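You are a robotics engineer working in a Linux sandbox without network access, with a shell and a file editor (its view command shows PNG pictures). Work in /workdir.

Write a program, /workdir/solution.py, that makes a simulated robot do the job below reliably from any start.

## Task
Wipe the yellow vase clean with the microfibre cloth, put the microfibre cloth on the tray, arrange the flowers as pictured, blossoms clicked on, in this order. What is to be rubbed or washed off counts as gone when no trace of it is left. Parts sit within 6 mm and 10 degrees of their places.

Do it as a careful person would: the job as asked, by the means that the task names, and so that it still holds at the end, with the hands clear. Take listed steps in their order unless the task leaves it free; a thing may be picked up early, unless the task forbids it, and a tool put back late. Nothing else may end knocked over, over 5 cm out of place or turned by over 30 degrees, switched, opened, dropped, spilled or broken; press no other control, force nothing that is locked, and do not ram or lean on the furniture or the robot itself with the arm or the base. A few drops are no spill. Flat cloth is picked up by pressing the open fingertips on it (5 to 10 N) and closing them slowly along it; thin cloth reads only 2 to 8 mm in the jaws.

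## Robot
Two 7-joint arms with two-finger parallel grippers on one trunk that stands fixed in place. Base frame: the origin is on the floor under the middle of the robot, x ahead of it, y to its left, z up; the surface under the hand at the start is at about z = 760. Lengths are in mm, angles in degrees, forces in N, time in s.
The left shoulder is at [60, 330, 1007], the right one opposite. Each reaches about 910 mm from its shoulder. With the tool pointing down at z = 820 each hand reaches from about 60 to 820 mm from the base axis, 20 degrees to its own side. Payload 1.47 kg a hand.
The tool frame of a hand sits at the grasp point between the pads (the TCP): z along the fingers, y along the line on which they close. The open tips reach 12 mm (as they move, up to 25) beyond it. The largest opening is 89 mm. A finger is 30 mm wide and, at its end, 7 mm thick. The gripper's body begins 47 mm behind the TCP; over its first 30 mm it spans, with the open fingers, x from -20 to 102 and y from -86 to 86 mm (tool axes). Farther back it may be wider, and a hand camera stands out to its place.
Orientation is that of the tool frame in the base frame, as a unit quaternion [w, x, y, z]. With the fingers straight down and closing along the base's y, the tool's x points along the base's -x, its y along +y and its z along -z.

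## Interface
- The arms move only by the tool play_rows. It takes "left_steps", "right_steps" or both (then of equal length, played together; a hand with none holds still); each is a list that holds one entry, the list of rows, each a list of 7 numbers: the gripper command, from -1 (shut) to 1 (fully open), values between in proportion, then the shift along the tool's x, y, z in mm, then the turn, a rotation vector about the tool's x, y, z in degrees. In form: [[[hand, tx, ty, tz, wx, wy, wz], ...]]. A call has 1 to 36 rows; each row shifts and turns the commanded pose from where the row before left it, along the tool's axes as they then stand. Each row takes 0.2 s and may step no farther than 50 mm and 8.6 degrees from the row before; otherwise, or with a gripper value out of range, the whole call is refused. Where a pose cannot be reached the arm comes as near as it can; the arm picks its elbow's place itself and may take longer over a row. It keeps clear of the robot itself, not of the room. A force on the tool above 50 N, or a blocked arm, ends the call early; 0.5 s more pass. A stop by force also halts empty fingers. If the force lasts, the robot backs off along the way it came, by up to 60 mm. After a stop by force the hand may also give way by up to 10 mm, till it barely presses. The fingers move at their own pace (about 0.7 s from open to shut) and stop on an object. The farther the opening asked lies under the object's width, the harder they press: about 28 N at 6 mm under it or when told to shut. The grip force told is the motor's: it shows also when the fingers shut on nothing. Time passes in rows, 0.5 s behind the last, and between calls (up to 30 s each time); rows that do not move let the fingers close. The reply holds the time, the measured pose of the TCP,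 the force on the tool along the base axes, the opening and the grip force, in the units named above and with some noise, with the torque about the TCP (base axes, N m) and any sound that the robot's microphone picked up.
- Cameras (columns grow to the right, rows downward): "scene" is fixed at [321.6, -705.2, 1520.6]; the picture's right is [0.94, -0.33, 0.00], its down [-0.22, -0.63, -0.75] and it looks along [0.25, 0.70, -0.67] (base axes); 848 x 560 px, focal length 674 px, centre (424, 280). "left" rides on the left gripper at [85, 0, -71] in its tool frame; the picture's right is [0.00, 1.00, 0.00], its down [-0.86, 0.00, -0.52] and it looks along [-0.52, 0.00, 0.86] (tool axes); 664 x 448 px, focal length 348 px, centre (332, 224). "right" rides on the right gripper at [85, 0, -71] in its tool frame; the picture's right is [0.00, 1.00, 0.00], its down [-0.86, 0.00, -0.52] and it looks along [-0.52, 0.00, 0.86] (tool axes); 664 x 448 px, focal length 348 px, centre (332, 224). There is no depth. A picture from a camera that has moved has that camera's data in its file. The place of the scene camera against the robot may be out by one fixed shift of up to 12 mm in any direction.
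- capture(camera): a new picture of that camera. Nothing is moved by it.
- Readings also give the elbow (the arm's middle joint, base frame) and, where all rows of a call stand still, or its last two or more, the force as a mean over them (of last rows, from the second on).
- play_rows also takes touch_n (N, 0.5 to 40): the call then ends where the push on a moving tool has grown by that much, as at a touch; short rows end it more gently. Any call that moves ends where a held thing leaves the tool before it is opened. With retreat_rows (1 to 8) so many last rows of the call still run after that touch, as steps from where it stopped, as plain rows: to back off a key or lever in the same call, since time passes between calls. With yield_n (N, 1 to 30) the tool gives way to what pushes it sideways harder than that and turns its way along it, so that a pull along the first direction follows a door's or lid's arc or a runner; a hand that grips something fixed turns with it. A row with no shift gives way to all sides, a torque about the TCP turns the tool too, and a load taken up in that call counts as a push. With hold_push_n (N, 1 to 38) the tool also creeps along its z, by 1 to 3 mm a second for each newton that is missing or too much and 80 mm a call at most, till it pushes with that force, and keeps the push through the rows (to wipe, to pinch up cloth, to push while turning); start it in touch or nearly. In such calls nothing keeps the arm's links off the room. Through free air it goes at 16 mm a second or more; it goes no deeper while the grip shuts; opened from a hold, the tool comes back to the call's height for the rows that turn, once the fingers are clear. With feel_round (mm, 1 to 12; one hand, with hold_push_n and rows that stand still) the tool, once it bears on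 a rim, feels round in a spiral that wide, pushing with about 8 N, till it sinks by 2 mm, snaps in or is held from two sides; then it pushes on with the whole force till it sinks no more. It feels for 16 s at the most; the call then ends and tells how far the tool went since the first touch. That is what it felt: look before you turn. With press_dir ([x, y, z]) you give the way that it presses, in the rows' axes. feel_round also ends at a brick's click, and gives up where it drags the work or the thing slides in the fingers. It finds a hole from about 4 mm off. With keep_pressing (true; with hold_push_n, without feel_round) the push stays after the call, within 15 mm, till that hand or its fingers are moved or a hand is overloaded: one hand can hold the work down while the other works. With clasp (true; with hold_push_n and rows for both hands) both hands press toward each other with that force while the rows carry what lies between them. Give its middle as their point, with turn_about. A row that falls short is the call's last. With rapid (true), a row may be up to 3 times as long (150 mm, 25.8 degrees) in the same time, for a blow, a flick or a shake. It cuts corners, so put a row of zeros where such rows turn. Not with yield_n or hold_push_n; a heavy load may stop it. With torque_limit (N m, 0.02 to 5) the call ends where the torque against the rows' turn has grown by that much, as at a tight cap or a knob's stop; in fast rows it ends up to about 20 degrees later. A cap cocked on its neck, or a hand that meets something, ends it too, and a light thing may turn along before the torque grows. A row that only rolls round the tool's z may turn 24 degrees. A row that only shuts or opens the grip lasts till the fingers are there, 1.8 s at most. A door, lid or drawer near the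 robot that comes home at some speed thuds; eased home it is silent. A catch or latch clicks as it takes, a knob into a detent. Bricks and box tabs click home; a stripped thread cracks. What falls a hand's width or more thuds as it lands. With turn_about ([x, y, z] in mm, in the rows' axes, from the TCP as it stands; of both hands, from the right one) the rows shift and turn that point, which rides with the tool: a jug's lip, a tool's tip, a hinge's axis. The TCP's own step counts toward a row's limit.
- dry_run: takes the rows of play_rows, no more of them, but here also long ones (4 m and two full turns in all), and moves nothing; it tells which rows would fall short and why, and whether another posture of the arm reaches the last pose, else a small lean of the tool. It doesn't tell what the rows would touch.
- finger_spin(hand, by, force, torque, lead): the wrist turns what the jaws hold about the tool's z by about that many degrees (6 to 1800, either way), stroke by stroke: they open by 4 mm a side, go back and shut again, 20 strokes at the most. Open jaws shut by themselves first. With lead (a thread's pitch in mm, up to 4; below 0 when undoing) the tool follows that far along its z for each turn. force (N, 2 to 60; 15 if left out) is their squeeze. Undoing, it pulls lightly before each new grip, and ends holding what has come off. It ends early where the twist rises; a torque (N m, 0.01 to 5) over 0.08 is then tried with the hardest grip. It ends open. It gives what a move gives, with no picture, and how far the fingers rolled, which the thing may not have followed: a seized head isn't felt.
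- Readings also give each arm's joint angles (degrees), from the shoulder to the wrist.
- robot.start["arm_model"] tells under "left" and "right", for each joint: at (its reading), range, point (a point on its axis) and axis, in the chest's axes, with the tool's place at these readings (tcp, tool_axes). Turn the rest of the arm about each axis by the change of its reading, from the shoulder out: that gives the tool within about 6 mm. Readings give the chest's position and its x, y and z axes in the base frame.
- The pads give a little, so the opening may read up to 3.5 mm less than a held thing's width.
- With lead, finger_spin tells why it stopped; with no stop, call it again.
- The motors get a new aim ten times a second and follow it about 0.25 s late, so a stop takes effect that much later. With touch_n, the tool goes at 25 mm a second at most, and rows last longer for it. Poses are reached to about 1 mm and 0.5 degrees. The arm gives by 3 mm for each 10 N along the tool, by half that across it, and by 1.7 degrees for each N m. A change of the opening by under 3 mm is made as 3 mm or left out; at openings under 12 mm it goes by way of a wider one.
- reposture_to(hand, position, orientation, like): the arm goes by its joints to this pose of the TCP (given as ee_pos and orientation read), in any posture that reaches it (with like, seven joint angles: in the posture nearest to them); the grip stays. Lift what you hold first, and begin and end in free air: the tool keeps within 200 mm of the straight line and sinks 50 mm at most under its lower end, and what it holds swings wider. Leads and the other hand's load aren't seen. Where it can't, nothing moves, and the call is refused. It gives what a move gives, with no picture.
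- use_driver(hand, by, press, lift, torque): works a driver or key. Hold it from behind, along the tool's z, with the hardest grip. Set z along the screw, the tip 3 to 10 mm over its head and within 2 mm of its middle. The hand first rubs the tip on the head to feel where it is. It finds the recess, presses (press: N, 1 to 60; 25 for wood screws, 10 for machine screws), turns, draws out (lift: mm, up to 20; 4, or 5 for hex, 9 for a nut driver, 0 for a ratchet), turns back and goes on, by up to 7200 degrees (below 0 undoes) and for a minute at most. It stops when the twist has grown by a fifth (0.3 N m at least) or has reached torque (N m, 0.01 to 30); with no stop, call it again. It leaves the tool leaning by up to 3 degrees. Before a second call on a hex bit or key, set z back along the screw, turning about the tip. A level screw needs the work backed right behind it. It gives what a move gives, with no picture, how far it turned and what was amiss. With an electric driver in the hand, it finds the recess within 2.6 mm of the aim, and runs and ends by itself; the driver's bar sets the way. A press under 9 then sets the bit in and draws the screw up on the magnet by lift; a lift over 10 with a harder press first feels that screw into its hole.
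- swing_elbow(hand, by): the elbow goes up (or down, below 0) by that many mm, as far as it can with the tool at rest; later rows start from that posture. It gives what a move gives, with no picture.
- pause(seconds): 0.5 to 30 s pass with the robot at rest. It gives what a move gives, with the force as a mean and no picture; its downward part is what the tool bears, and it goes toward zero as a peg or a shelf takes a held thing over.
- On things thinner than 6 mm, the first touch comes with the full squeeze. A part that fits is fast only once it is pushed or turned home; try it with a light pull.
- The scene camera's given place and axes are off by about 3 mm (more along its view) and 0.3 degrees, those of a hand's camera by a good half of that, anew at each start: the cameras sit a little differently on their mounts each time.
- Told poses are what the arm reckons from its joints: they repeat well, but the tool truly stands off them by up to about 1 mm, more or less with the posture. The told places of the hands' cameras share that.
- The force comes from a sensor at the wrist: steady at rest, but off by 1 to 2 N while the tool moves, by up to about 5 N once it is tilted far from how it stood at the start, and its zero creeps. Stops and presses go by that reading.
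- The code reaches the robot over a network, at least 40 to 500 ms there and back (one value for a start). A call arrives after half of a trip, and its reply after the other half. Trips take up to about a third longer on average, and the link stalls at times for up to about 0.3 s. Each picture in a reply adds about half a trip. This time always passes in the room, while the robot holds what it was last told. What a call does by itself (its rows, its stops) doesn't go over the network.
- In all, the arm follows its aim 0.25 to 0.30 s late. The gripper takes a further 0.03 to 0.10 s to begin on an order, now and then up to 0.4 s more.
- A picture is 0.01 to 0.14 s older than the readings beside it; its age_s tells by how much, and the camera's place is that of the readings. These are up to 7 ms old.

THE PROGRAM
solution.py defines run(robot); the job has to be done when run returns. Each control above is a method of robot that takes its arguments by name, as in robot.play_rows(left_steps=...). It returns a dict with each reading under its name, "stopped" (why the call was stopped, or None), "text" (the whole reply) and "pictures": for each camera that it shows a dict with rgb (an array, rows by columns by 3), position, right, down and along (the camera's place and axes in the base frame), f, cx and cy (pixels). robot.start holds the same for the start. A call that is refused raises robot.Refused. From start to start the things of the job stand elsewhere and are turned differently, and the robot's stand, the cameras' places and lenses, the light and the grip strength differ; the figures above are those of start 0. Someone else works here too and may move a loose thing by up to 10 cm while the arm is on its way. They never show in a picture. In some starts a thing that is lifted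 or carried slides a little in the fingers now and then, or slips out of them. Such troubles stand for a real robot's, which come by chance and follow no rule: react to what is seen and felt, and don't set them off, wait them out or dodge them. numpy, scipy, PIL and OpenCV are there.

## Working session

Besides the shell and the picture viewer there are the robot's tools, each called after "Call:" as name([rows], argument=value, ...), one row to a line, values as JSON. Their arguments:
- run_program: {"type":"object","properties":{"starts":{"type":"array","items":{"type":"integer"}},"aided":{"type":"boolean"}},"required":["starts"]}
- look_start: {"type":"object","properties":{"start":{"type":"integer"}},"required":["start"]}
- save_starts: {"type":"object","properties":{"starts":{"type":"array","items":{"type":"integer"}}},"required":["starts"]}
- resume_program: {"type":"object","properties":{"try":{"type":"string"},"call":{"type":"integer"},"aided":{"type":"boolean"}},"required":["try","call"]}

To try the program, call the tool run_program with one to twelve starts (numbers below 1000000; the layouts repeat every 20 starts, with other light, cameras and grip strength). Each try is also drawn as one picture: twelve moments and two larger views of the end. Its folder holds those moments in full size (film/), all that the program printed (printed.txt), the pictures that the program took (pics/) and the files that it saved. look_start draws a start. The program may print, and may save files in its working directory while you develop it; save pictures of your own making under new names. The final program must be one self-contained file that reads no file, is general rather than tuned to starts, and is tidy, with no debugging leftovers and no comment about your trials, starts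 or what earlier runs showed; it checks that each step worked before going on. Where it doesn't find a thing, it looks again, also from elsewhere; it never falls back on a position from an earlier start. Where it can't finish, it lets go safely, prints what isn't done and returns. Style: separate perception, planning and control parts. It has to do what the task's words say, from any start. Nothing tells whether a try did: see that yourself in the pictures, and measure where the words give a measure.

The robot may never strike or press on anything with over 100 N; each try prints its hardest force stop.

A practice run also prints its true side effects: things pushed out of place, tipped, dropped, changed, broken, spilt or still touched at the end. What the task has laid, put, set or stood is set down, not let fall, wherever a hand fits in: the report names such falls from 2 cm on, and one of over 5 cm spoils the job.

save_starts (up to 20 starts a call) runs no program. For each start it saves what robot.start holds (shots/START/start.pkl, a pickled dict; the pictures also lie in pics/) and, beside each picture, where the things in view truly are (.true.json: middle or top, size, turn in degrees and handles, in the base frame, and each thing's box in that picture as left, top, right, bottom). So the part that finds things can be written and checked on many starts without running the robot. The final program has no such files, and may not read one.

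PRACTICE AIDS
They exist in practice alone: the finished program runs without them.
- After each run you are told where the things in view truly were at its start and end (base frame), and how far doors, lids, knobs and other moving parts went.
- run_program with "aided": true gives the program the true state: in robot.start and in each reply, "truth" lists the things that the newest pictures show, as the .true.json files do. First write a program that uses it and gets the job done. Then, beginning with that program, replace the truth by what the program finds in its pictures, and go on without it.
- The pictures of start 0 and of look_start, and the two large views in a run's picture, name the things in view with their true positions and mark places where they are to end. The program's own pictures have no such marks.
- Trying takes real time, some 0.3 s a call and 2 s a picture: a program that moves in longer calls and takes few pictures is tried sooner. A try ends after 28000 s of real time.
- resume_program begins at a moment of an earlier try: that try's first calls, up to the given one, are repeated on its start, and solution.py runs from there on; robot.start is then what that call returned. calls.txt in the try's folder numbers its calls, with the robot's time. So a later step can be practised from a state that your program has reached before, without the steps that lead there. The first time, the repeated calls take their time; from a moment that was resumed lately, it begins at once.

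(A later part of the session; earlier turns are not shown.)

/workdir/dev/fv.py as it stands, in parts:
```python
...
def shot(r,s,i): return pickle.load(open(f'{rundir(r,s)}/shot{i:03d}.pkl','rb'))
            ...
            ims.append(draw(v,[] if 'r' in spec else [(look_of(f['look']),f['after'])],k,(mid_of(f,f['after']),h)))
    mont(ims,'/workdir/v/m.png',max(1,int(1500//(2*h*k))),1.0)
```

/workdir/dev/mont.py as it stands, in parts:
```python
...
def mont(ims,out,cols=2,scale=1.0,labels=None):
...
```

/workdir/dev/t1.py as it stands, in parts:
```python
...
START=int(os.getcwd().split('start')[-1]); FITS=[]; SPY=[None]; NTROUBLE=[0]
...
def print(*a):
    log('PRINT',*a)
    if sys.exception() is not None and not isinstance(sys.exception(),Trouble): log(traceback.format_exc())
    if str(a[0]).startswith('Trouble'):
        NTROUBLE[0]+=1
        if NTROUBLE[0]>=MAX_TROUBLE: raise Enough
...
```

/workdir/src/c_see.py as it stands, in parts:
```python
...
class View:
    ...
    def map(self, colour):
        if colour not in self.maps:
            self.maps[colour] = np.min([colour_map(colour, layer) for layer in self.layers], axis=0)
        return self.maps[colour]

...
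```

Call:
run_program(starts=[1061,1064,1065,1068,1070,1072,1073,1075,1076,1078], aided=true)

```text
start 1061: the program ran to its end; ended at 1291 s after 844 calls; force stops 0; side effects: none; picture: runs/027_start1061/film.png
truly, at the start (base frame, mm): microfibre cloth middle [770.0, 241.0, 775.0], its own corners [[716.0, 306.0, 768.0], [713.0, 297.0, 774.0], [705.0, 295.0, 780.0], [722.0, 306.0, 785.0]], 27% lying open; yellow vase middle [541.0, 154.0, 832.0], turned -95.0 degrees; tray top [805.0, 206.0, 765.0], turned -92.0 degrees; stem holder middle [458.0, -224.0, 794.0], turned -99.0 degrees; sprig middle [529.0, -32.0, 785.0], turned 154.0 degrees; sprig middle [650.0, -123.0, 788.0], turned 174.0 degrees; sprig middle [678.0, -225.0, 771.0], turned -47.0 degrees; sprig middle [631.0, -228.0, 774.0], turned -41.0 degrees; sprig middle [414.0, 61.0, 782.0], turned 89.0 degrees; white blossom middle [453.0, -10.0, 783.0], turned -156.0 degrees; pink blossom middle [559.0, 33.0, 771.0], turned 58.0 degrees; pink blossom middle [429.0, 109.0, 771.0], turned 2.0 degrees; pink blossom middle [380.0, -109.0, 771.0], turned -156.0 degrees; pink blossom middle [367.0, 46.0, 771.0], turned -73.0 degrees; flower stand middle [540.0, -90.0, 780.0], turned -90.0 degrees
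truly, at the end (base frame, mm): microfibre cloth middle [723.0, 266.0, 786.0], its own corners [[686.0, 293.0, 768.0], [733.0, 190.0, 768.0], [742.0, 184.0, 769.0], [728.0, 182.0, 773.0]], 21% lying open; yellow vase middle [549.0, 149.0, 832.0], turned -84.0 degrees; tray top [805.0, 206.0, 765.0], turned -92.0 degrees; stem holder middle [549.0, 147.0, 910.0], turned -41.0 degrees; sprig middle [521.0, 173.0, 942.0], turned 99.0 degrees; sprig middle [650.0, -123.0, 788.0], turned 174.0 degrees; sprig middle [669.0, 203.0, 778.0], turned 45.0 degrees; sprig middle [551.0, 145.0, 967.0], turned -12.0 degrees; sprig middle [572.0, 176.0, 942.0], turned 160.0 degrees; white blossom middle [453.0, -10.0, 783.0], turned -156.0 degrees; pink blossom middle [559.0, 33.0, 771.0], turned 58.0 degrees; pink blossom middle [429.0, 109.0, 771.0], turned 2.0 degrees; pink blossom middle [380.0, -109.0, 771.0], turned -156.0 degrees; pink blossom middle [367.0, 46.0, 771.0], turned -73.0 degrees; tray middle [805.0, 206.0, 772.0], turned -92.0 degrees; spray head middle [920.0, 264.0, 890.0], turned -180.0 degrees
truly, parts that move: nozzle turns from 0 (shut) to 90 (open) degrees: 0 at the start, 0 to 0 on the way, 0 at the end

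start 1064: the program ran to its end; ended at 958 s after 724 calls; force stops 0; side effects: none; picture: runs/027_start1064/film.png
truly, at the start (base frame, mm): microfibre cloth middle [628.0, 49.0, 775.0], its own corners [[572.0, 112.0, 768.0], [569.0, 103.0, 774.0], [561.0, 101.0, 780.0], [577.0, 113.0, 785.0]], 28% lying open; yellow vase middle [365.0, 13.0, 832.0], turned -89.0 degrees; tray top [664.0, 15.0, 765.0], turned -90.0 degrees; stem holder middle [241.0, -333.0, 788.0], turned 3.0 degrees; sprig middle [436.0, -174.0, 785.0], turned 59.0 degrees; sprig middle [497.0, -441.0, 783.0], turned -13.0 degrees; sprig middle [511.0, -275.0, 780.0], turned -88.0 degrees; sprig middle [269.0, -196.0, 780.0], turned 39.0 degrees; sprig middle [346.0, -245.0, 783.0], turned 37.0 degrees; white blossom middle [254.0, -250.0, 771.0], turned -143.0 degrees; pink blossom middle [297.0, -83.0, 771.0], turned 26.0 degrees; pink blossom middle [408.0, -86.0, 771.0], turned 97.0 degrees; pink blossom middle [351.0, -93.0, 771.0], turned -4.0 degrees; pink blossom middle [338.0, -378.0, 771.0], turned 91.0 degrees; flower stand middle [390.0, -240.0, 780.0], turned -90.0 degrees; oleander posy leaflet middle [702.0, -359.0, 893.0], turned -95.0 degrees
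truly, at the end (base frame, mm): microfibre cloth middle [648.0, 1.0, 785.0], its own corners [[658.0, 22.0, 768.0], [594.0, 27.0, 768.0], [573.0, -2.0, 768.0], [573.0, 20.0, 782.0]], 19% lying open; yellow vase middle [370.0, 13.0, 832.0], turned -89.0 degrees; tray top [664.0, 15.0, 765.0], turned -90.0 degrees; stem holder middle [371.0, 14.0, 910.0], turned -49.0 degrees; sprig middle [401.0, 40.0, 942.0], turned 84.0 degrees; sprig middle [346.0, 44.0, 942.0], turned 135.0 degrees; sprig middle [397.0, -13.0, 943.0], turned 97.0 degrees; sprig middle [373.0, 14.0, 967.0], turned 117.0 degrees; sprig middle [343.0, -9.0, 943.0], turned 75.0 degrees; white blossom middle [375.0, 13.0, 1029.0], turned 115.0 degrees; pink blossom middle [325.0, -25.0, 1001.0], turned 43.0 degrees; pink blossom middle [418.0, 57.0, 1000.0], turned 116.0 degrees; pink blossom middle [414.0, -33.0, 999.0], turned -6.0 degrees; pink blossom middle [330.0, 63.0, 999.0], turned 111.0 degrees
truly, parts that move: nozzle turns from 0 (shut) to 90 (open) degrees: 0 at the start, 0 to 0 on the way, 0 at the end; trigger turns from 0 (shut) to 22 (open) degrees: -0 at the start, -0 to -0 on the way, -0 at the end

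start 1065: the program ran to its end; ended at 978 s after 709 calls; force stops 0; side effects: none; picture: runs/027_start1065/film.png
truly, at the start (base frame, mm): microfibre cloth middle [718.0, 266.0, 775.0], its own corners [[665.0, 331.0, 768.0], [662.0, 322.0, 774.0], [654.0, 320.0, 780.0], [670.0, 332.0, 785.0]], 27% lying open; yellow vase middle [488.0, 224.0, 832.0], turned -88.0 degrees; tray top [753.0, 231.0, 765.0], turned -92.0 degrees; stem holder middle [324.0, -120.0, 788.0], turned -66.0 degrees; sprig middle [523.0, -67.0, 831.0], turned 108.0 degrees; sprig middle [630.0, 24.0, 773.0], turned 0.0 degrees; sprig middle [646.0, -54.0, 772.0], turned 38.0 degrees; sprig middle [318.0, 136.0, 772.0], turned 136.0 degrees; sprig middle [463.0, -156.0, 777.0], turned 57.0 degrees; white blossom middle [425.0, -61.0, 783.0], turned 151.0 degrees; pink blossom middle [317.0, -3.0, 771.0], turned -77.0 degrees; pink blossom middle [523.0, 104.0, 771.0], turned -108.0 degrees; pink blossom middle [435.0, 52.0, 783.0], turned -173.0 degrees; pink blossom middle [359.0, 58.0, 771.0], turned -41.0 degrees; flower stand middle [490.0, -40.0, 780.0], turned -90.0 degrees; oleander posy leaflet middle [809.0, -165.0, 893.0], turned -92.0 degrees
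truly, at the end (base frame, mm): microfibre cloth middle [732.0, 232.0, 786.0], its own corners [[757.0, 293.0, 768.0], [733.0, 287.0, 768.0], [724.0, 284.0, 768.0], [697.0, 299.0, 788.0]], 17% lying open; yellow vase middle [494.0, 211.0, 832.0], turned -89.0 degrees
truly, parts that move: nozzle turns from 0 (shut) to 90 (open) degrees: 0 at the start, 0 to 0 on the way, 0 at the end

start 1068: the program ran to its end; ended at 1129 s after 738 calls; force stops 0; side effects: none; picture: runs/027_start1068/film.png
truly, at the start (base frame, mm): microfibre cloth middle [610.0, 212.0, 775.0], its own corners [[556.0, 277.0, 768.0], [553.0, 267.0, 774.0], [545.0, 265.0, 780.0], [561.0, 277.0, 785.0]], 27% lying open; yellow vase middle [375.0, 127.0, 832.0], turned -95.0 degrees; tray top [646.0, 179.0, 765.0], turned -91.0 degrees; stem holder middle [228.0, -204.0, 788.0], turned 81.0 degrees; sprig middle [232.0, -121.0, 775.0], turned 124.0 degrees; sprig middle [482.0, -127.0, 794.0], turned -13.0 degrees; sprig middle [465.0, -60.0, 784.0], turned 147.0 degrees; sprig middle [391.0, -64.0, 792.0], turned 94.0 degrees; sprig middle [442.0, -275.0, 773.0], turned 68.0 degrees; white blossom middle [313.0, -232.0, 771.0], turned 143.0 degrees; pink blossom middle [445.0, -244.0, 771.0], turned -10.0 degrees; pink blossom middle [332.0, -151.0, 783.0], turned -107.0 degrees; pink blossom middle [349.0, -53.0, 783.0], turned -49.0 degrees; pink blossom middle [207.0, 0.0, 771.0], turned -150.0 degrees; flower stand middle [390.0, -90.0, 780.0], turned -90.0 degrees; oleander posy leaflet middle [711.0, -206.0, 893.0], turned -95.0 degrees
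truly, at the end (base frame, mm): microfibre cloth middle [633.0, 182.0, 783.0], its own corners [[618.0, 245.0, 768.0], [613.0, 243.0, 770.0], [608.0, 238.0, 768.0], [595.0, 249.0, 789.0]], 21% lying open; yellow vase middle [372.0, 118.0, 832.0], turned -85.0 degrees; stem holder middle [373.0, 120.0, 910.0], turned 130.0 degrees; sprig middle [348.0, 148.0, 942.0], turned -128.0 degrees; sprig middle [402.0, 143.0, 942.0], turned -29.0 degrees; sprig middle [345.0, 95.0, 943.0], turned 44.0 degrees; sprig middle [398.0, 90.0, 942.0], turned 19.0 degrees; sprig middle [373.0, 120.0, 967.0], turned 127.0 degrees; white blossom middle [372.0, 118.0, 1029.0], turned -132.0 degrees; pink blossom middle [414.0, 71.0, 1000.0], turned 14.0 degrees; pink blossom middle [334.0, 167.0, 1001.0], turned -45.0 degrees; pink blossom middle [422.0, 160.0, 1000.0], turned -20.0 degrees; pink blossom middle [324.0, 78.0, 999.0], turned -134.0 degrees
truly, parts that move: nozzle turns from 0 (shut) to 90 (open) degrees: 0 at the start, 0 to 0 on the way, 0 at the end

start 1070: the program ran to its end; ended at 1134 s after 753 calls; force stops 0; side effects: none; picture: runs/027_start1070/film.png
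truly, at the start (base frame, mm): microfibre cloth middle [728.0, 199.0, 775.0], its own corners [[672.0, 262.0, 768.0], [669.0, 253.0, 774.0], [661.0, 251.0, 780.0], [677.0, 262.0, 785.0]], 28% lying open; yellow vase middle [502.0, 141.0, 832.0], turned -87.0 degrees; tray top [764.0, 165.0, 765.0], turned -90.0 degrees; stem holder middle [405.0, -250.0, 788.0], turned 29.0 degrees; sprig middle [328.0, 17.0, 772.0], turned -11.0 degrees; sprig middle [590.0, -127.0, 780.0], turned -119.0 degrees; sprig middle [586.0, -181.0, 785.0], turned 80.0 degrees; sprig middle [558.0, 45.0, 777.0], turned -178.0 degrees; sprig middle [300.0, -133.0, 773.0], turned 171.0 degrees; white blossom middle [399.0, 116.0, 771.0], turned 70.0 degrees; pink blossom middle [453.0, -71.0, 783.0], turned -152.0 degrees; pink blossom middle [341.0, -187.0, 771.0], turned 143.0 degrees; pink blossom middle [528.0, -224.0, 771.0], turned 7.0 degrees; pink blossom middle [619.0, -16.0, 771.0], turned 8.0 degrees; flower stand middle [490.0, -90.0, 780.0], turned -90.0 degrees
truly, at the end (base frame, mm): microfibre cloth middle [745.0, 175.0, 785.0], its own corners [[752.0, 195.0, 768.0], [756.0, 235.0, 774.0], [730.0, 233.0, 768.0], [717.0, 247.0, 777.0]], 19% lying open; yellow vase middle [486.0, 213.0, 832.0], turned -87.0 degrees; stem holder middle [488.0, 215.0, 910.0], turned 45.0 degrees; sprig middle [515.0, 241.0, 942.0], turned -20.0 degrees; sprig middle [461.0, 187.0, 942.0], turned -168.0 degrees; sprig middle [515.0, 189.0, 943.0], turned 102.0 degrees; sprig middle [459.0, 240.0, 942.0], turned -114.0 degrees; sprig middle [489.0, 215.0, 967.0], turned 131.0 degrees; white blossom middle [492.0, 214.0, 1029.0], turned 85.0 degrees; pink blossom middle [530.0, 258.0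, 1001.0], turned -119.0 degrees; pink blossom middle [445.0, 168.0, 999.0], turned -124.0 degrees; pink blossom middle [444.0, 258.0, 1000.0], turned 14.0 degrees; pink blossom middle [534.0, 172.0, 1000.0], turned 15.0 degrees
truly, parts that move: nozzle turns from 0 (shut) to 90 (open) degrees: 0 at the start, 0 to 0 on the way, 0 at the end

start 1072: the program ran to its end; ended at 1038 s after 749 calls; force stops 0; side effects: none; picture: runs/027_start1072/film.png
truly, at the start (base frame, mm): microfibre cloth middle [778.0, 49.0, 775.0], its own corners [[722.0, 112.0, 768.0], [719.0, 103.0, 774.0], [711.0, 101.0, 780.0], [727.0, 112.0, 785.0]], 28% lying open; yellow vase middle [554.0, 5.0, 832.0], turned -86.0 degrees; tray top [814.0, 15.0, 765.0], turned -90.0 degrees; stem holder middle [476.0, -411.0, 788.0], turned -157.0 degrees; sprig middle [532.0, -386.0, 775.0], turned 48.0 degrees; sprig middle [651.0, -222.0, 785.0], turned -138.0 degrees; sprig middle [717.0, -370.0, 773.0], turned -172.0 degrees; sprig middle [567.0, -305.0, 785.0], turned -83.0 degrees; sprig middle [390.0, -111.0, 773.0], turned -29.0 degrees; white blossom middle [384.0, -232.0, 771.0], turned -138.0 degrees; pink blossom middle [457.0, -280.0, 783.0], turned 135.0 degrees; pink blossom middle [422.0, -15.0, 771.0], turned 6.0 degrees; pink blossom middle [597.0, -252.0, 783.0], turned 154.0 degrees; pink blossom middle [355.0, -142.0, 771.0], turned -18.0 degrees; flower stand middle [540.0, -240.0, 780.0], turned -90.0 degrees
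truly, at the end (base frame, mm): microfibre cloth middle [737.0, 66.0, 782.0], its own corners [[676.0, 111.0, 768.0], [674.0, 92.0, 773.0], [666.0, 87.0, 777.0], [676.0, 102.0, 784.0]], 22% lying open; yellow vase middle [558.0, 4.0, 832.0], turned -84.0 degrees; tray top [814.0, 15.0, 765.0], turned -90.0 degrees; stem holder middle [557.0, 5.0, 910.0], turned -135.0 degrees; sprig middle [583.0, 33.0, 942.0], turned 155.0 degrees; sprig middle [530.0, -22.0, 942.0], turned -132.0 degrees; sprig middle [556.0, 6.0, 967.0], turned 180.0 degrees; sprig middle [584.0, -20.0, 943.0], turned 132.0 degrees; sprig middle [531.0, 32.0, 943.0], turned -50.0 degrees; white blossom middle [556.0, 5.0, 1029.0], turned -176.0 degrees; pink blossom middle [514.0, 52.0, 999.0], turned 99.0 degrees; pink blossom middle [602.0, 49.0, 1000.0], turned -45.0 degrees; pink blossom middle [601.0, -41.0, 999.0], turned -89.0 degrees; pink blossom middle [515.0, -40.0, 1000.0], turned -28.0 degrees
truly, parts that move: nozzle turns from 0 (shut) to 90 (open) degrees: 0 at the start, 0 to 0 on the way, 0 at the end

start 1073: the program ran to its end; ended at 973 s after 711 calls; force stops 0; side effects: none; picture: runs/027_start1073/film.png
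truly, at the start (base frame, mm): microfibre cloth middle [717.0, 183.0, 775.0], its own corners [[667.0, 251.0, 768.0], [664.0, 242.0, 774.0], [655.0, 241.0, 780.0], [672.0, 251.0, 785.0]], 27% lying open; yellow vase middle [475.0, 91.0, 832.0], turned -93.0 degrees; tray top [751.0, 147.0, 765.0], turned -95.0 degrees; stem holder middle [433.0, -273.0, 795.0], turned -148.0 degrees; sprig middle [316.0, -156.0, 773.0], turned 17.0 degrees; sprig middle [580.0, -116.0, 783.0], turned 54.0 degrees; sprig middle [626.0, -91.0, 779.0], turned 97.0 degrees; sprig middle [291.0, -87.0, 770.0], turned 65.0 degrees; sprig middle [439.0, -15.0, 773.0], turned 146.0 degrees; white blossom middle [381.0, 76.0, 771.0], turned 75.0 degrees; pink blossom middle [310.0, -221.0, 771.0], turned 127.0 degrees; pink blossom middle [380.0, -173.0, 783.0], turned -95.0 degrees; pink blossom middle [520.0, -223.0, 783.0], turned -162.0 degrees; pink blossom middle [502.0, -25.0, 771.0], turned -2.0 degrees; flower stand middle [487.0, -147.0, 780.0], turned -90.0 degrees
truly, at the end (base frame, mm): microfibre cloth middle [720.0, 169.0, 783.0], its own corners [[738.0, 223.0, 768.0], [723.0, 215.0, 768.0], [715.0, 207.0, 768.0], [685.0, 227.0, 778.0]], 20% lying open; yellow vase middle [480.0, 88.0, 832.0], turned -86.0 degrees; tray top [751.0, 147.0, 765.0], turned -95.0 degrees; stem holder middle [482.0, 87.0, 910.0], turned -136.0 degrees; sprig middle [508.0, 113.0, 943.0], turned -93.0 degrees; sprig middle [509.0, 60.0, 942.0], turned 31.0 degrees; sprig middle [456.0, 115.0, 943.0], turned 55.0 degrees; sprig middle [481.0, 89.0, 967.0], turned 58.0 degrees; sprig middle [453.0, 61.0, 942.0], turned -178.0 degrees; white blossom middle [478.0, 92.0, 1029.0], turned 85.0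 degrees; pink blossom middle [437.0, 133.0, 999.0], turned 166.0 degrees; pink blossom middle [526.0, 130.0, 1000.0], turned -65.0 degrees; pink blossom middle [525.0, 42.0, 1000.0], turned -129.0 degrees; pink blossom middle [438.0, 45.0, 1001.0], turned 28.0 degrees
truly, parts that move: nozzle turns from 0 (shut) to 90 (open) degrees: 0 at the start, 0 to 0 on the way, 0 at the end

start 1075: the program ran to its end; ended at 1251 s after 737 calls; force stops 0; side effects: none; picture: runs/027_start1075/film.png
truly, at the start (base frame, mm): microfibre cloth middle [628.0, 49.0, 775.0], its own corners [[572.0, 112.0, 768.0], [569.0, 103.0, 774.0], [561.0, 101.0, 780.0], [577.0, 113.0, 785.0]], 28% lying open; yellow vase middle [383.0, -27.0, 832.0], turned -79.0 degrees; tray top [664.0, 15.0, 765.0], turned -90.0 degrees; stem holder middle [211.0, -315.0, 788.0], turned 157.0 degrees; sprig middle [292.0, -310.0, 785.0], turned 5.0 degrees; sprig middle [565.0, -358.0, 771.0], turned 101.0 degrees; sprig middle [503.0, -345.0, 776.0], turned 155.0 degrees; sprig middle [408.0, -169.0, 781.0], turned 30.0 degrees; sprig middle [310.0, -247.0, 785.0], turned 3.0 degrees; white blossom middle [254.0, -44.0, 771.0], turned -175.0 degrees; pink blossom middle [539.0, -155.0, 771.0], turned 77.0 degrees; pink blossom middle [209.0, -130.0, 771.0], turned 157.0 degrees; pink blossom middle [207.0, -201.0, 771.0], turned -159.0 degrees; pink blossom middle [342.0, -413.0, 771.0], turned -160.0 degrees; flower stand middle [377.0, -259.0, 780.0], turned -89.0 degrees; oleander posy leaflet middle [716.0, -351.0, 893.0], turned -92.0 degrees
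truly, at the end (base frame, mm): microfibre cloth middle [641.0, 1.0, 786.0], its own corners [[719.0, -48.0, 782.0], [645.0, 81.0, 768.0], [659.0, 87.0, 768.0], [678.0, 75.0, 774.0]], 22% lying open; yellow vase middle [387.0, -30.0, 832.0], turned -91.0 degrees; stem holder middle [387.0, -28.0, 910.0], turned 133.0 degrees; sprig middle [388.0, -28.0, 967.0], turned 56.0 degrees; sprig middle [412.0, -57.0, 942.0], turned -89.0 degrees; sprig middle [362.0, 1.0, 942.0], turned 91.0 degrees; sprig middle [360.0, -55.0, 943.0], turned 9.0 degrees; sprig middle [414.0, -2.0, 942.0], turned 145.0 degrees; white blossom middle [385.0, -29.0, 1029.0], turned -159.0 degrees; pink blossom middle [346.0, 19.0, 1000.0], turned 35.0 degrees; pink blossom middle [432.0, 13.0, 1000.0], turned -177.0 degrees; pink blossom middle [340.0, -72.0, 999.0], turned -161.0 degrees; pink blossom middle [428.0, -76.0, 1000.0], turned -102.0 degrees
truly, parts that move: nozzle turns from 0 (shut) to 90 (open) degrees: 0 at the start, 0 to 0 on the way, 0 at the end; trigger turns from 0 (shut) to 22 (open) degrees: -0 at the start, -0 to -0 on the way, -0 at the end

start 1076: the program ran to its end; ended at 870 s after 630 calls; force stops 0; side effects: none; picture: runs/027_start1076/film.png
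truly, at the start (base frame, mm): microfibre cloth middle [660.0, 216.0, 775.0], its own corners [[600.0, 276.0, 768.0], [598.0, 267.0, 774.0], [590.0, 264.0, 780.0], [606.0, 277.0, 785.0]], 27% lying open; yellow vase middle [433.0, 135.0, 832.0], turned -82.0 degrees; tray top [697.0, 185.0, 765.0], turned -87.0 degrees; stem holder middle [290.0, -218.0, 788.0], turned 73.0 degrees; sprig middle [528.0, -19.0, 831.0], turned -90.0 degrees; sprig middle [528.0, -89.0, 831.0], turned -90.0 degrees; sprig middle [595.0, -89.0, 773.0], turned -142.0 degrees; sprig middle [477.0, -36.0, 785.0], turned 89.0 degrees; sprig middle [447.0, -289.0, 773.0], turned 26.0 degrees; white blossom middle [461.0, -179.0, 783.0], turned 77.0 degrees; pink blossom middle [406.0, 39.0, 771.0], turned -73.0 degrees; pink blossom middle [286.0, 15.0, 771.0], turned -65.0 degrees; pink blossom middle [331.0, 78.0, 771.0], turned -105.0 degrees; pink blossom middle [268.0, -76.0, 771.0], turned 3.0 degrees; flower stand middle [440.0, -90.0, 780.0], turned -90.0 degrees
truly, at the end (base frame, mm): microfibre cloth middle [678.0, 184.0, 786.0], its own corners [[696.0, 245.0, 768.0], [678.0, 236.0, 768.0], [670.0, 235.0, 768.0], [643.0, 250.0, 785.0]], 18% lying open; yellow vase middle [430.0, 128.0, 832.0], turned -87.0 degrees; stem holder middle [431.0, 130.0, 910.0], turned 138.0 degrees; sprig middle [430.0, 129.0, 967.0], turned -87.0 degrees; sprig middle [456.0, 157.0, 943.0], turned -55.0 degrees; sprig middle [401.0, 155.0, 942.0], turned -145.0 degrees; sprig middle [459.0, 105.0, 943.0], turned 96.0 degrees; sprig middle [406.0, 102.0, 943.0], turned 93.0 degrees; white blossom middle [432.0, 131.0, 1029.0], turned 16.0 degrees; pink blossom middle [391.0, 82.0, 1000.0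], turned -53.0 degrees; pink blossom middle [473.0, 176.0, 1000.0], turned -38.0 degrees; pink blossom middle [476.0, 86.0, 1000.0], turned -112.0 degrees; pink blossom middle [385.0, 172.0, 1000.0], turned 34.0 degrees
truly, parts that move: nozzle turns from 0 (shut) to 90 (open) degrees: 0 at the start, 0 to 0 on the way, 0 at the end

start 1078: the program ran to its end; ended at 1193 s after 803 calls; force stops 0; side effects: none; picture: runs/027_start1078/film.png
truly, at the start (base frame, mm): microfibre cloth middle [678.0, 99.0, 775.0], its own corners [[622.0, 162.0, 768.0], [619.0, 153.0, 774.0], [611.0, 151.0, 780.0], [627.0, 163.0, 785.0]], 28% lying open; yellow vase middle [436.0, 50.0, 832.0], turned -91.0 degrees; tray top [714.0, 65.0, 765.0], turned -90.0 degrees; stem holder middle [406.0, -271.0, 800.0], turned 66.0 degrees; sprig middle [621.0, -132.0, 773.0], turned 95.0 degrees; sprig middle [535.0, -218.0, 781.0], turned -66.0 degrees; sprig middle [510.0, -299.0, 780.0], turned -146.0 degrees; sprig middle [267.0, -219.0, 772.0], turned 160.0 degrees; sprig middle [285.0, -61.0, 773.0], turned 15.0 degrees; white blossom middle [278.0, -307.0, 771.0], turned -176.0 degrees; pink blossom middle [353.0, -104.0, 783.0], turned 74.0 degrees; pink blossom middle [471.0, -66.0, 771.0], turned 124.0 degrees; pink blossom middle [261.0, -163.0, 771.0], turned -174.0 degrees; pink blossom middle [401.0, -359.0, 771.0], turned 167.0 degrees; flower stand middle [440.0, -190.0, 780.0], turned -90.0 degrees
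truly, at the end (base frame, mm): microfibre cloth middle [709.0, 42.0, 785.0], its own corners [[764.0, 30.0, 770.0], [700.0, 122.0, 768.0], [726.0, 134.0, 768.0], [747.0, 117.0, 768.0]], 24% lying open; yellow vase middle [432.0, 51.0, 832.0], turned -89.0 degrees; stem holder middle [434.0, 51.0, 910.0], turned 50.0 degrees; sprig middle [408.0, 22.0, 942.0], turned -165.0 degrees; sprig middle [404.0, 75.0, 942.0], turned -144.0 degrees; pink blossom middle [395.0, 4.0, 1001.0], turned 42.0 degrees
truly, parts that move: nozzle turns from 0 (shut) to 90 (open) degrees: 0 at the start, 0 to 0 on the way, 0 at the end
```

```bash
cd /workdir; for s in 1061 1064 1065 1068 1070 1072 1073 1075 1076 1078; do echo == $s; grep -E "PRINT|ENOUGH|Traceback|SEEK|NUDGE|SHOVE|END" runs/027_start$s/log.txt | cut -c1-170; done
```

```text
== 1061
 335.9  1332 PRINT Trouble: the sprig is not where it was seen.
 452.7  1531 PRINT Trouble: the left hand shut to 0.0 mm on the sprig's bud.
 675.3  1932 PRINT Trouble: the sprig is not where it was seen.
 740.4  2033 PRINT Trouble: the sprig is not where it was seen.
 811.0  2147 PRINT Trouble: the sprig is not where it was seen.
 820.8  2163 PRINT Trouble: the sprig is not where it was seen.
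 909.1  2304 PRINT Trouble: the sprig is not where it was seen.
1001.6  2462 PRINT Trouble: the sprig is not where it was seen.
1080.2  2590 PRINT Trouble: the sprig is not where it was seen.
1156.7  2743 PRINT Trouble: the sprig is not where it was seen.
1213.7  2860 PRINT Trouble: the sprig is not where it was seen.
1290.7  3009 PRINT Trouble: the sprig is not where it was seen.
1290.7  3009 ENOUGH
1290.7  3009 END
== 1064
 142.5   970 PRINT Trouble: the right hand does not arrive.
 147.8  1019 PRINT Trouble: the right hand does not arrive.
 957.8  2693 PRINT Done.
 957.8  2693 END
== 1065
 978.3  2568 PRINT Done.
 978.3  2568 END
== 1068
 964.8  2613 PRINT Trouble: the left hand shut to 0.0 mm on the pink blossom's petals.
1128.9  2965 PRINT Done.
1128.9  2965 END
== 1070
  72.8   157 PRINT Trouble: the vase is not where it was seen.
 912.4  2482 NUDGE 2
1133.8  2908 PRINT Done.
1133.8  2908 END
== 1072
1037.7  2827 PRINT Done.
1037.7  2827 END
== 1073
 972.8  2652 PRINT Done.
 972.8  2652 END
== 1075
 404.1  1490 PRINT Trouble: the sprig has slipped out of the right hand.
1250.8  3120 PRINT Done.
1250.8  3120 END
== 1076
 568.1  1811 PRINT Trouble: the right hand shut to 0.0 mm on the white blossom's petals.
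 869.8  2359 PRINT Done.
 869.8  2359 END
== 1078
 966.9  2528 PRINT Trouble: the pink blossom has slipped out of the right hand.
1193.1  2982 PRINT Done.
1193.1  2982 END
```

```bash
cd /workdir; grep -v "#" runs/027_start1061/log.txt | awk '$1>235 && $1<1010' | cut -c1-175 | grep -v "touch ->\|flank\|near P"
```

```text
 235.8  1135   fit7 seat Pholder 3@29 0.76 d [-0.4, -0.2, -0.7] [-0.3, -0.3, -0.7] err [-2.1  0.2 -0.8] tilt 0/0
 235.8  1135 PICK sprig 0
 235.8  1136   pick -> r stem22 c2.4 [600, -240, 787] t0 a80
 244.8  1150   relocate -> fit8 sprig 0.66 [ 627. -228.  775.] err [-3.8  0.1  0.6] tilt 78/78
 244.8  1150   pick -> r stem22 c2.0 [598, -241, 786] t0 a78
 250.9  1158   seize -> right stem 4.8
 252.2  1162 HAND_OVER r  c0.8 [474, 250, 860] t18 
 268.9  1206   fit9 find_shown TOP_LOOK 3@36 0.71 d [1.4, 2.3, 1.3] [2.3, 2.4, 0.3] err [-1.8  1.1  0.8] tilt 61/60
 268.9  1206   fit10 find_shown TOP_LOOK 3@36 0.71 d [1.5, 2.2, 1.3] [2.2, 2.4, 0.2] err [-1.8  1.1  0.7] tilt 61/60
 280.3  1228   seize -> left bud 11.2
 292.7  1252 PLANT 0 l  c0.2 [548, 147, 1034] t0 
 299.7  1270   fit11 find_held STEM_LOOK 5@41 0.53 d [0.9, -0.7, 0.4] [1.3, -0.8, 0.4] err [-0.8  1.7  2.8] tilt 0/1
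 307.0  1286   fit12 find_held STEM_LOOK 5@46 0.53 d [2.3, -0.6, 0.1] [0.2, -0.5, 0.1] err [0.  2.2 3. ] tilt 1/1
 314.6  1299   feel_in -> 3.04
 321.4  1313   fit14 find_planted BUD_LOOK 4@51 0.71 d [0.2, 0.1, -1.5] [-1.1, -0.5, -1.6] err [-0.3  1.7 -2.2] tilt 1/0
 321.4  1313 PICK sprig 4
 321.4  1314   pick -> r stem22 c2.4 [696, -197, 786] t0 a82
 335.9  1332 PRINT Trouble: the sprig is not where it was seen.
 335.9  1332 SURVEY
 361.8  1391   survey -> sp 0.66 sp 0.66 sp 0.58 sp 0.42 wh 0.67 wh 0.25 wh 0.23 pi 0.58 pi 0.55 pi 0.52 pi 0.42
 361.8  1391 PICK sprig 4
 361.8  1392   pick -> l bud30 c0.7 [658, 187, 886] t18 a0
 395.6  1433   fit16 find_standing BUD_LOOK 3@65 0.02 d [-1.9, 1.2, -0.7] [-0.6, 1.6, -0.5] err [ -0.4 -32.5  42.5] tilt 18/81
 395.6  1433   fit17 find_standing BUD_LOOK 3@65 0.35 d [-0.3, 7.7, -1.3] [-0.4, 7.8, -1.3] err [14.4 -9.7 43.1] tilt 13/81
 395.6  1433   relocate -> fit18 sprig 0.43 [683. 185. 823.] err [ 14.4 -17.9  45. ] tilt 13/81
 395.6  1433   pick -> l bud30 c0.8 [693, 197, 889] t13 a0
 395.6  1433 PICK sprig 4
 395.6  1434   pick -> l bud30 c0.8 [693, 197, 889] t13 a0
 403.8  1449   fit19 find_standing BUD_LOOK 6@68 0.08 d [0.9, 7.6, -1.5] [0.6, 7.5, -1.4] err [ 14.7 -10.4  43. ] tilt 13/81
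 403.8  1450   fit20 find_standing BUD_LOOK 6@68 0.18 d [-0.2, -0.8, 0.4] [1.2, -0.6, 0.0] err [ 10.9 -22.6  40.4] tilt 26/81
 403.8  1450   relocate -> fit21 sprig 0.05 [683. 182. 823.] err [ 13.8 -21.3  44.7] tilt 25/81
 403.8  1450   pick -> l bud30 c2.3 [695, 208, 884] t25 a0
 407.1  1456 PICK sprig 4
 407.1  1456   pick -> l bud30 c2.2 [695, 208, 884] t25 a0
 412.6  1466   fit22 find_standing BUD_LOOK 3@72 0.02 d [4.5, 0.7, -1.2] [3.9, 0.6, -1.1] err [ 13.7 -22.8  39.1] tilt 25/81
 412.6  1466   relocate -> fit23 sprig 0.40 [681. 175. 795.] err [ 12.4 -27.6  16.6] tilt 60/81
 412.6  1466   pick -> l bud30 c2.1 [700, 233, 827] t67 a20
 412.6  1466 PICK sprig 4
 412.6  1466   pick -> l bud30 c2.1 [700, 233, 827] t67 a20
 424.6  1484   relocate -> fit24 sprig 0.53 [665. 175. 787.] err [ -3.8 -28.2   8.5] tilt 71/81
 424.6  1484   pick -> l bud30 c1.5 [648, 236, 812] t63 a10
 424.6  1484 PICK sprig 4
 424.6  1484   pick -> l bud30 c1.5 [648, 236, 812] t63 a10
 436.1  1504   relocate -> fit25 sprig 0.37 [678. 178. 795.] err [  9.3 -25.   17.2] tilt 61/81
 436.1  1504   pick -> l bud30 c0.9 [679, 238, 828] t61 a0
 439.1  1510 PICK sprig 4
 439.1  1510   pick -> l bud30 c0.8 [679, 238, 828] t61 a0
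 445.3  1521   relocate -> fit26 sprig 0.34 [678. 180. 800.] err [  9.1 -22.8  22.1] tilt 55/81
 445.3  1521   pick -> l bud30 c0.9 [686, 235, 839] t55 a0
 452.7  1531 PRINT Trouble: the left hand shut to 0.0 mm on the sprig's bud.
 454.6  1534 PICK sprig 4
 454.6  1534   pick -> l bud30 c1.9 [686, 235, 839] t55 a0
 459.5  1543   relocate -> fit27 sprig 0.59 [682. 173. 795.] err [ 12.8 -29.7  16.8] tilt 58/81
 459.5  1544   pick -> l bud30 c1.5 [699, 229, 830] t61 a10
 459.5  1544 PICK sprig 4
 459.5  1544   pick -> l bud30 c1.5 [699, 229, 830] t61 a10
 469.8  1559   relocate -> fit28 sprig 0.55 [661. 188. 790.] err [ -8.4 -14.5  11.9] tilt 68/81
 469.8  1559   pick -> l bud30 c1.3 [660, 251, 818] t60 a10
 469.8  1559 PICK sprig 4
 469.8  1559   pick -> l bud30 c1.3 [660, 251, 818] t60 a10
 480.0  1573   relocate -> fit29 sprig 0.38 [680. 178. 795.] err [ 11.1 -24.6  17.4] tilt 121/81
 480.0  1573   pick -> r stem22 c3.2 [682, 199, 827] t30 a92
 480.0  1573 PICK sprig 4
 480.0  1573   pick -> r stem22 c2.9 [427, 87, 810] t15 a100
 497.1  1598   relocate -> fit30 sprig 0.61 [414.  60. 785.] err [-0.5 -0.6  2.9] tilt 112/109
 497.1  1599   pick -> r stem22 c2.2 [427, 85, 813] t15 a103
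 503.3  1608   seize -> right stem 4.8
 504.5  1611 HAND_OVER r  c1.3 [580, -314, 854] t43 
 520.1  1646   fit31 find_shown TOP_LOOK 4@98 0.76 d [0.8, 0.5, -1.0] [0.9, 0.4, -0.8] err [ 1.  -1.3  1.9] tilt 60/57
 520.1  1646   fit32 find_shown TOP_LOOK 4@98 0.76 d [0.8, 0.6, -1.2] [0.9, 0.4, -0.8] err [ 1.  -1.3  1.8] tilt 60/57
 530.8  1664   seize -> left bud 11.2
 541.1  1681 PLANT 4 l  c0.4 [588, 190, 1005] t20 
 548.0  1700   fit33 find_held STEM_LOOK 5@103 0.57 d [-1.9, -0.8, 1.6] [4.1, -0.5, 1.7] err [ 1.8  0.8 -2. ] tilt 23/20
 554.2  1714   feel_in -> 0.3
 563.0  1730   fit35 find_planted BUD_LOOK 4@108 0.68 d [-0.5, -0.4, 0.5] [3.4, 3.2, -1.6] err [ 0.2  0.8 -1.1] tilt 23/23
 563.0  1730 PICK sprig 1
 563.0  1731   pick -> r bud30 c2.4 [623, -174, 827] t44 a20
 577.6  1751   relocate -> fit36 sprig 0.70 [ 648. -123.  789.] err [-1.6  0.5  0.6] tilt 63/64
 577.6  1752   pick -> r leaves52 c5.2 [636, -127, 810] t30 a68
 577.6  1752 PICK sprig 1
 577.6  1752   pick -> r stem22 c2.5 [516, -56, 799] t0 a79
 588.5  1769   relocate -> fit37 sprig 0.59 [527. -35. 786.] err [-1.7 -3.3  0.6] tilt 79/79
 588.5  1770   pick -> r stem22 c3.8 [519, -54, 801] t15 a64
 594.9  1778   seize -> right stem 4.8
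 596.1  1781 HAND_OVER r  c1.0 [478, 259, 856] t29 
 613.7  1817   fit38 find_shown TOP_LOOK 4@119 0.70 d [1.8, 2.5, 4.0] [3.6, 4.6, 2.1] err [-0.1 -0.8 -0.8] tilt 37/36
 613.7  1817   fit39 find_shown TOP_LOOK 4@119 0.70 d [1.5, 2.4, 4.2] [3.6, 4.5, 2.1] err [-0.2 -0.9 -0.7] tilt 37/36
 624.9  1839   seize -> left bud 11.2
 635.0  1858 PLANT 1 l  c0.2 [504, 189, 1006] t20 
 642.7  1878   fit40 find_held STEM_LOOK 5@124 0.52 d [1.0, -2.0, -0.2] [0.2, -0.9, -0.2] err [-1.5 -0.3 -1.6] tilt 20/20
 648.9  1889   feel_in -> -0.72
 655.5  1901   fit42 find_planted BUD_LOOK 4@129 0.75 d [0.7, -0.6, -0.7] [-2.6, 2.1, -2.3] err [-1.5  0.6 -1.7] tilt 22/23
 655.5  1901 PICK sprig 3
 655.5  1902   pick -> l stem22 c3.0 [686, 206, 829] t0 a121
 666.6  1917   relocate -> fit43 sprig 0.36 [678. 181. 796.] err [  9.  -22.3  17.6] tilt 126/81
 666.6  1918   pick -> l stem22 c3.1 [685, 202, 831] t15 a111
 669.1  1921 PICK sprig 3
 669.1  1921   pick -> l stem22 c3.0 [685, 202, 831] t15 a111
 675.3  1932 PRINT Trouble: the sprig is not where it was seen.
 675.3  1932 SURVEY
 699.6  1988   survey -> sp 0.67 sp 0.37 wh 0.66 wh 0.23 wh 0.19 pi 0.59 pi 0.53 pi 0.51 pi 0.46
 699.6  1988 PICK sprig 3
 699.6  1989   pick -> l bud30 c2.3 [670, 176, 893] t20 a20
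 731.1  2020   fit45 find_standing BUD_LOOK 3@147 -0.09 d [2.0, -0.5, 0.3] [1.7, 0.2, 0.2] err [  3.4 -40.8  45.5] tilt 10/81
 731.1  2020   relocate -> fit46 sprig 0.35 [680. 174. 795.] err [ 10.5 -29.1  17.4] tilt 56/81
 731.1  2020   pick -> l bud30 c2.4 [694, 224, 840] t36 a20
 731.1  2020 PICK sprig 3
 731.1  2021   pick -> l bud30 c2.4 [694, 224, 840] t36 a20
 740.4  2033 PRINT Trouble: the sprig is not where it was seen.
 740.4  2033 SURVEY
 763.7  2087   survey -> sp 0.61 sp 0.31 sp 0.21 wh 0.64 wh 0.24 pi 0.53 pi 0.53 pi 0.52 pi 0.36
 763.7  2087 PICK sprig 3
 763.7  2087   pick -> r bud30 c2.7 [622, -173, 828] t42 a20
 794.5  2120   relocate -> fit48 sprig 0.70 [ 649. -123.  789.] err [-1.2 -0.4  0.8] tilt 63/64
 794.5  2121   pick -> r stem16 c5.5 [668, -100, 797] t15 a63
 794.5  2121 PICK sprig 3
 794.5  2122   pick -> l bud30 c4.5 [673, 165, 894] t13 a20
 811.0  2147 PRINT Trouble: the sprig is not where it was seen.
 811.0  2147 PICK sprig 3
 811.0  2147   pick -> l bud30 c2.9 [678, 184, 891] t6 a20
 820.8  2163 PRINT Trouble: the sprig is not where it was seen.
 820.8  2163 SURVEY
 846.6  2220   survey -> sp 0.67 sp 0.25 wh 0.62 wh 0.26 wh 0.26 pi 0.57 pi 0.52 pi 0.48 pi 0.40
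 846.6  2220 PICK sprig 3
 846.6  2221   pick -> r bud30 c2.8 [622, -173, 828] t42 a20
 874.7  2252   relocate -> fit50 sprig 0.69 [ 649. -123.  789.] err [-1.   0.2  0.6] tilt 63/64
 874.7  2252   pick -> r stem16 c5.5 [668, -100, 797] t15 a64
 874.7  2252 PICK sprig 3
 874.7  2253   pick -> l bud30 c3.7 [660, 182, 892] t12 a20
 889.7  2274   fit51 find_standing BUD_LOOK 3@180 0.04 d [-12.4, 6.8, -3.0] [-11.0, 6.5, -2.7] err [-14.7 -21.   41.8] tilt 12/81
 889.7  2274   relocate -> fit52 sprig 0.35 [676. 167. 792.] err [  7.1 -36.5  14.4] tilt 46/81
 889.7  2274   pick -> l bud30 c2.3 [692, 208, 845] t26 a20
 889.7  2274 PICK sprig 3
 889.7  2274   pick -> l bud30 c2.3 [692, 208, 845] t26 a20
 898.0  2287   fit53 find_standing BUD_LOOK 2@182 0.33 d [-0.9, -0.4, 0.2] [-0.9, 3.1, -0.1] err [  9.9 -36.7  45.3] tilt 10/81
 898.0  2287   relocate -> fit54 sprig 0.48 [680. 165. 824.] err [ 10.7 -38.3  45.7] tilt 9/81
 898.0  2287   pick -> l bud30 c1.4 [684, 164, 892] t12 a20
 898.0  2287 PICK sprig 3
 898.0  2288   pick -> l bud30 c1.4 [684, 164, 892] t12 a20
 909.1  2304 PRINT Trouble: the sprig is not where it was seen.
 909.1  2304 SURVEY
 932.2  2357   survey -> sp 0.65 sp 0.37 wh 0.64 wh 0.21 wh 0.20 pi 0.56 pi 0.54 pi 0.51 pi 0.44
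 932.2  2357 PICK sprig 3
 932.2  2357   pick -> l bud30 c2.3 [675, 176, 891] t24 a20
 961.9  2397   fit56 find_standing BUD_LOOK 3@196 0.04 d [3.2, -0.8, 0.3] [2.5, -1.6, 0.3] err [  8.4 -41.1  45.9] tilt 7/81
 961.9  2397   relocate -> fit57 sprig 0.39 [678. 174. 794.] err [  8.7 -29.1  16. ] tilt 55/81
 961.9  2397   pick -> l bud30 c2.3 [688, 231, 831] t62 a20
 961.9  2397 PICK sprig 3
 961.9  2397   pick -> l bud30 c2.3 [688, 231, 831] t62 a20
 970.6  2413   relocate -> fit58 sprig 0.67 [672. 164. 783.] err [  2.7 -39.    4.8] tilt 75/81
 970.6  2414   pick -> r stem22 c4.3 [678, 139, 795] t15 a76
 970.6  2414 PICK sprig 3
 970.6  2414   pick -> r bud30 c2.8 [622, -174, 827] t43 a20
 985.7  2437   relocate -> fit59 sprig 0.69 [ 649. -123.  789.] err [-1.   0.2  0.7] tilt 63/64
 985.7  2438   pick -> r stem16 c5.6 [668, -100, 797] t15 a63
 985.7  2438 PICK sprig 3
 985.7  2438   pick -> l stem22 c4.4 [687, 144, 795] t15 a74
1001.6  2462 PRINT Trouble: the sprig is not where it was seen.
1001.6  2462 SURVEY
```

View /workdir/runs/027_start1061/film.png

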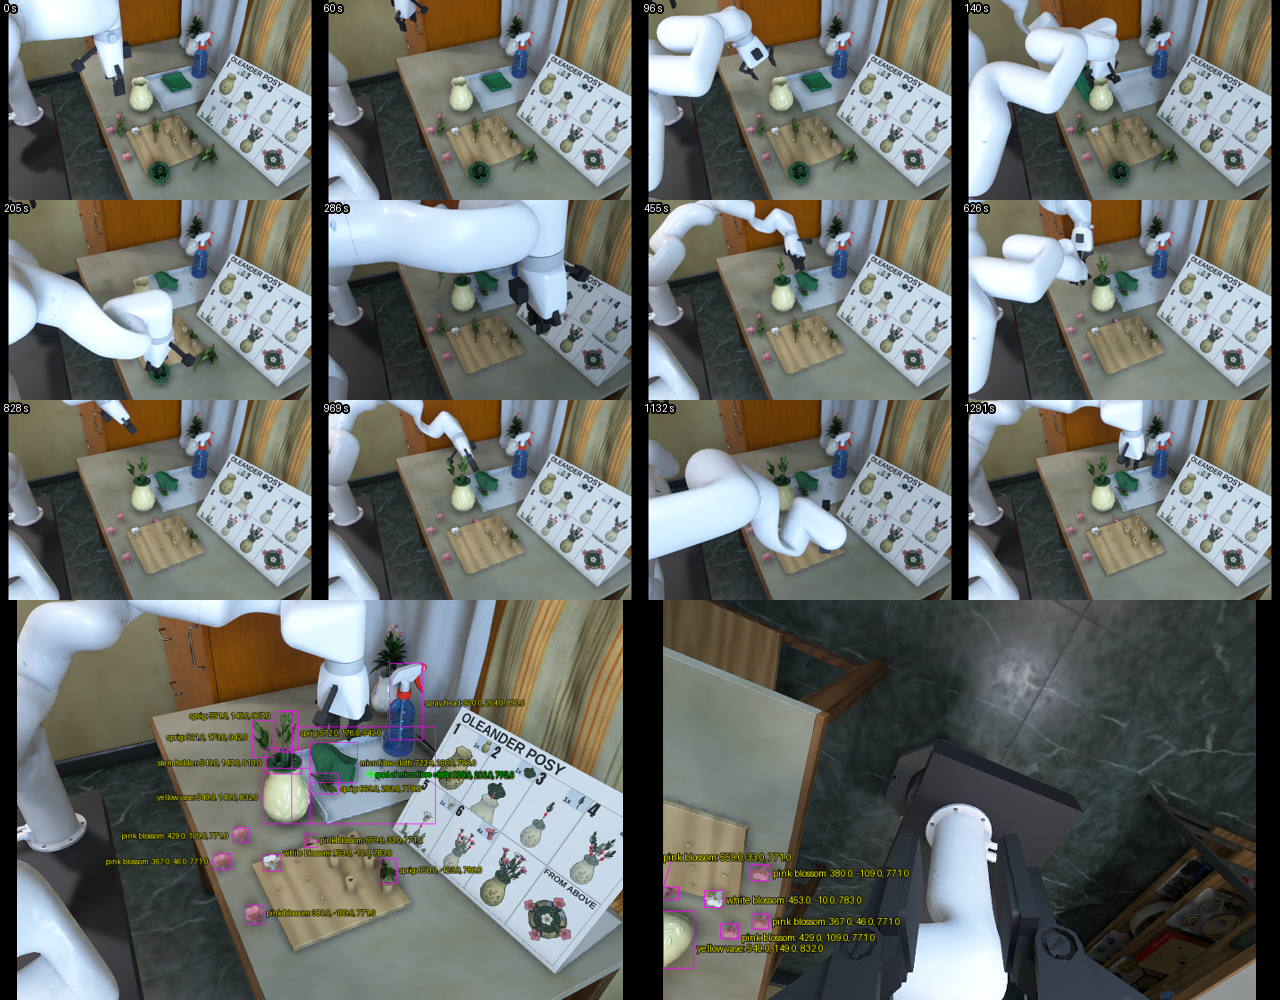

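```bash
cd /workdir/dev; cat > sh.py <<'EOF'
"""sh.py RUN START ids [cols] [scale]: montage of shots"""
from fv import *
r,s=sys.argv[1:3]; ims=[]
for i in map(int,sys.argv[3].split(',')):
    p=shot(r,s,i); im=np.ascontiguousarray(p['rgb']).copy(); cv2.putText(im,'%d %s'%(i,p['cam']),(60,20),0,0.7,(255,255,0),2); ims.append(im)
    print(i,[(np.round(t['centre']).astype(int).tolist(),t.get('tilt')) for t in p['truth'] or [] if 'sprig' in t['name']])
mont(ims,'/workdir/v/m.png',int(sys.argv[4]) if len(sys.argv)>4 else 3,float(sys.argv[5]) if len(sys.argv)>5 else 0.75)
EOF
python sh.py 027 1061 31,33,34,36,63,65,82,84,183
```

```text
31 [([529, -32, 785], 79), ([650, -123, 788], 64), ([678, -225, 771], 81), ([631, -228, 774], 78), ([414, 61, 782], 109)]
33 [([529, -32, 785], 79), ([650, -123, 788], 64), ([678, -225, 771], 81), ([631, -228, 774], 78), ([414, 61, 782], 109)]
34 [([529, -32, 785], 79), ([650, -123, 788], 64), ([669, 203, 778], 81), ([494, 282, 860], 60), ([414, 61, 782], 109)]
36 [([529, -32, 785], 79), ([650, -123, 788], 64), ([669, 203, 778], 81), ([494, 281, 860], 60), ([414, 61, 782], 109)]
63 [([529, -32, 785], 79), ([650, -123, 788], 64), ([669, 203, 778], 81), ([550, 147, 967], 0), ([414, 61, 782], 109)]
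65 [([529, -32, 785], 79), ([650, -123, 788], 64), ([669, 203, 778], 81), ([550, 147, 967], 0), ([414, 61, 782], 109)]
82 [([529, -32, 785], 79), ([650, -123, 788], 64), ([669, 203, 778], 81), ([550, 147, 967], 0), ([414, 61, 782], 109)]
84 [([529, -32, 785], 79), ([650, -123, 788], 64), ([669, 203, 778], 81), ([550, 147, 967], 0), ([414, 61, 782], 109)]
183 [([521, 173, 942], 23), ([650, -123, 788], 64), ([669, 203, 778], 81), ([551, 145, 967], 3), ([572, 176, 942], 23)]
```

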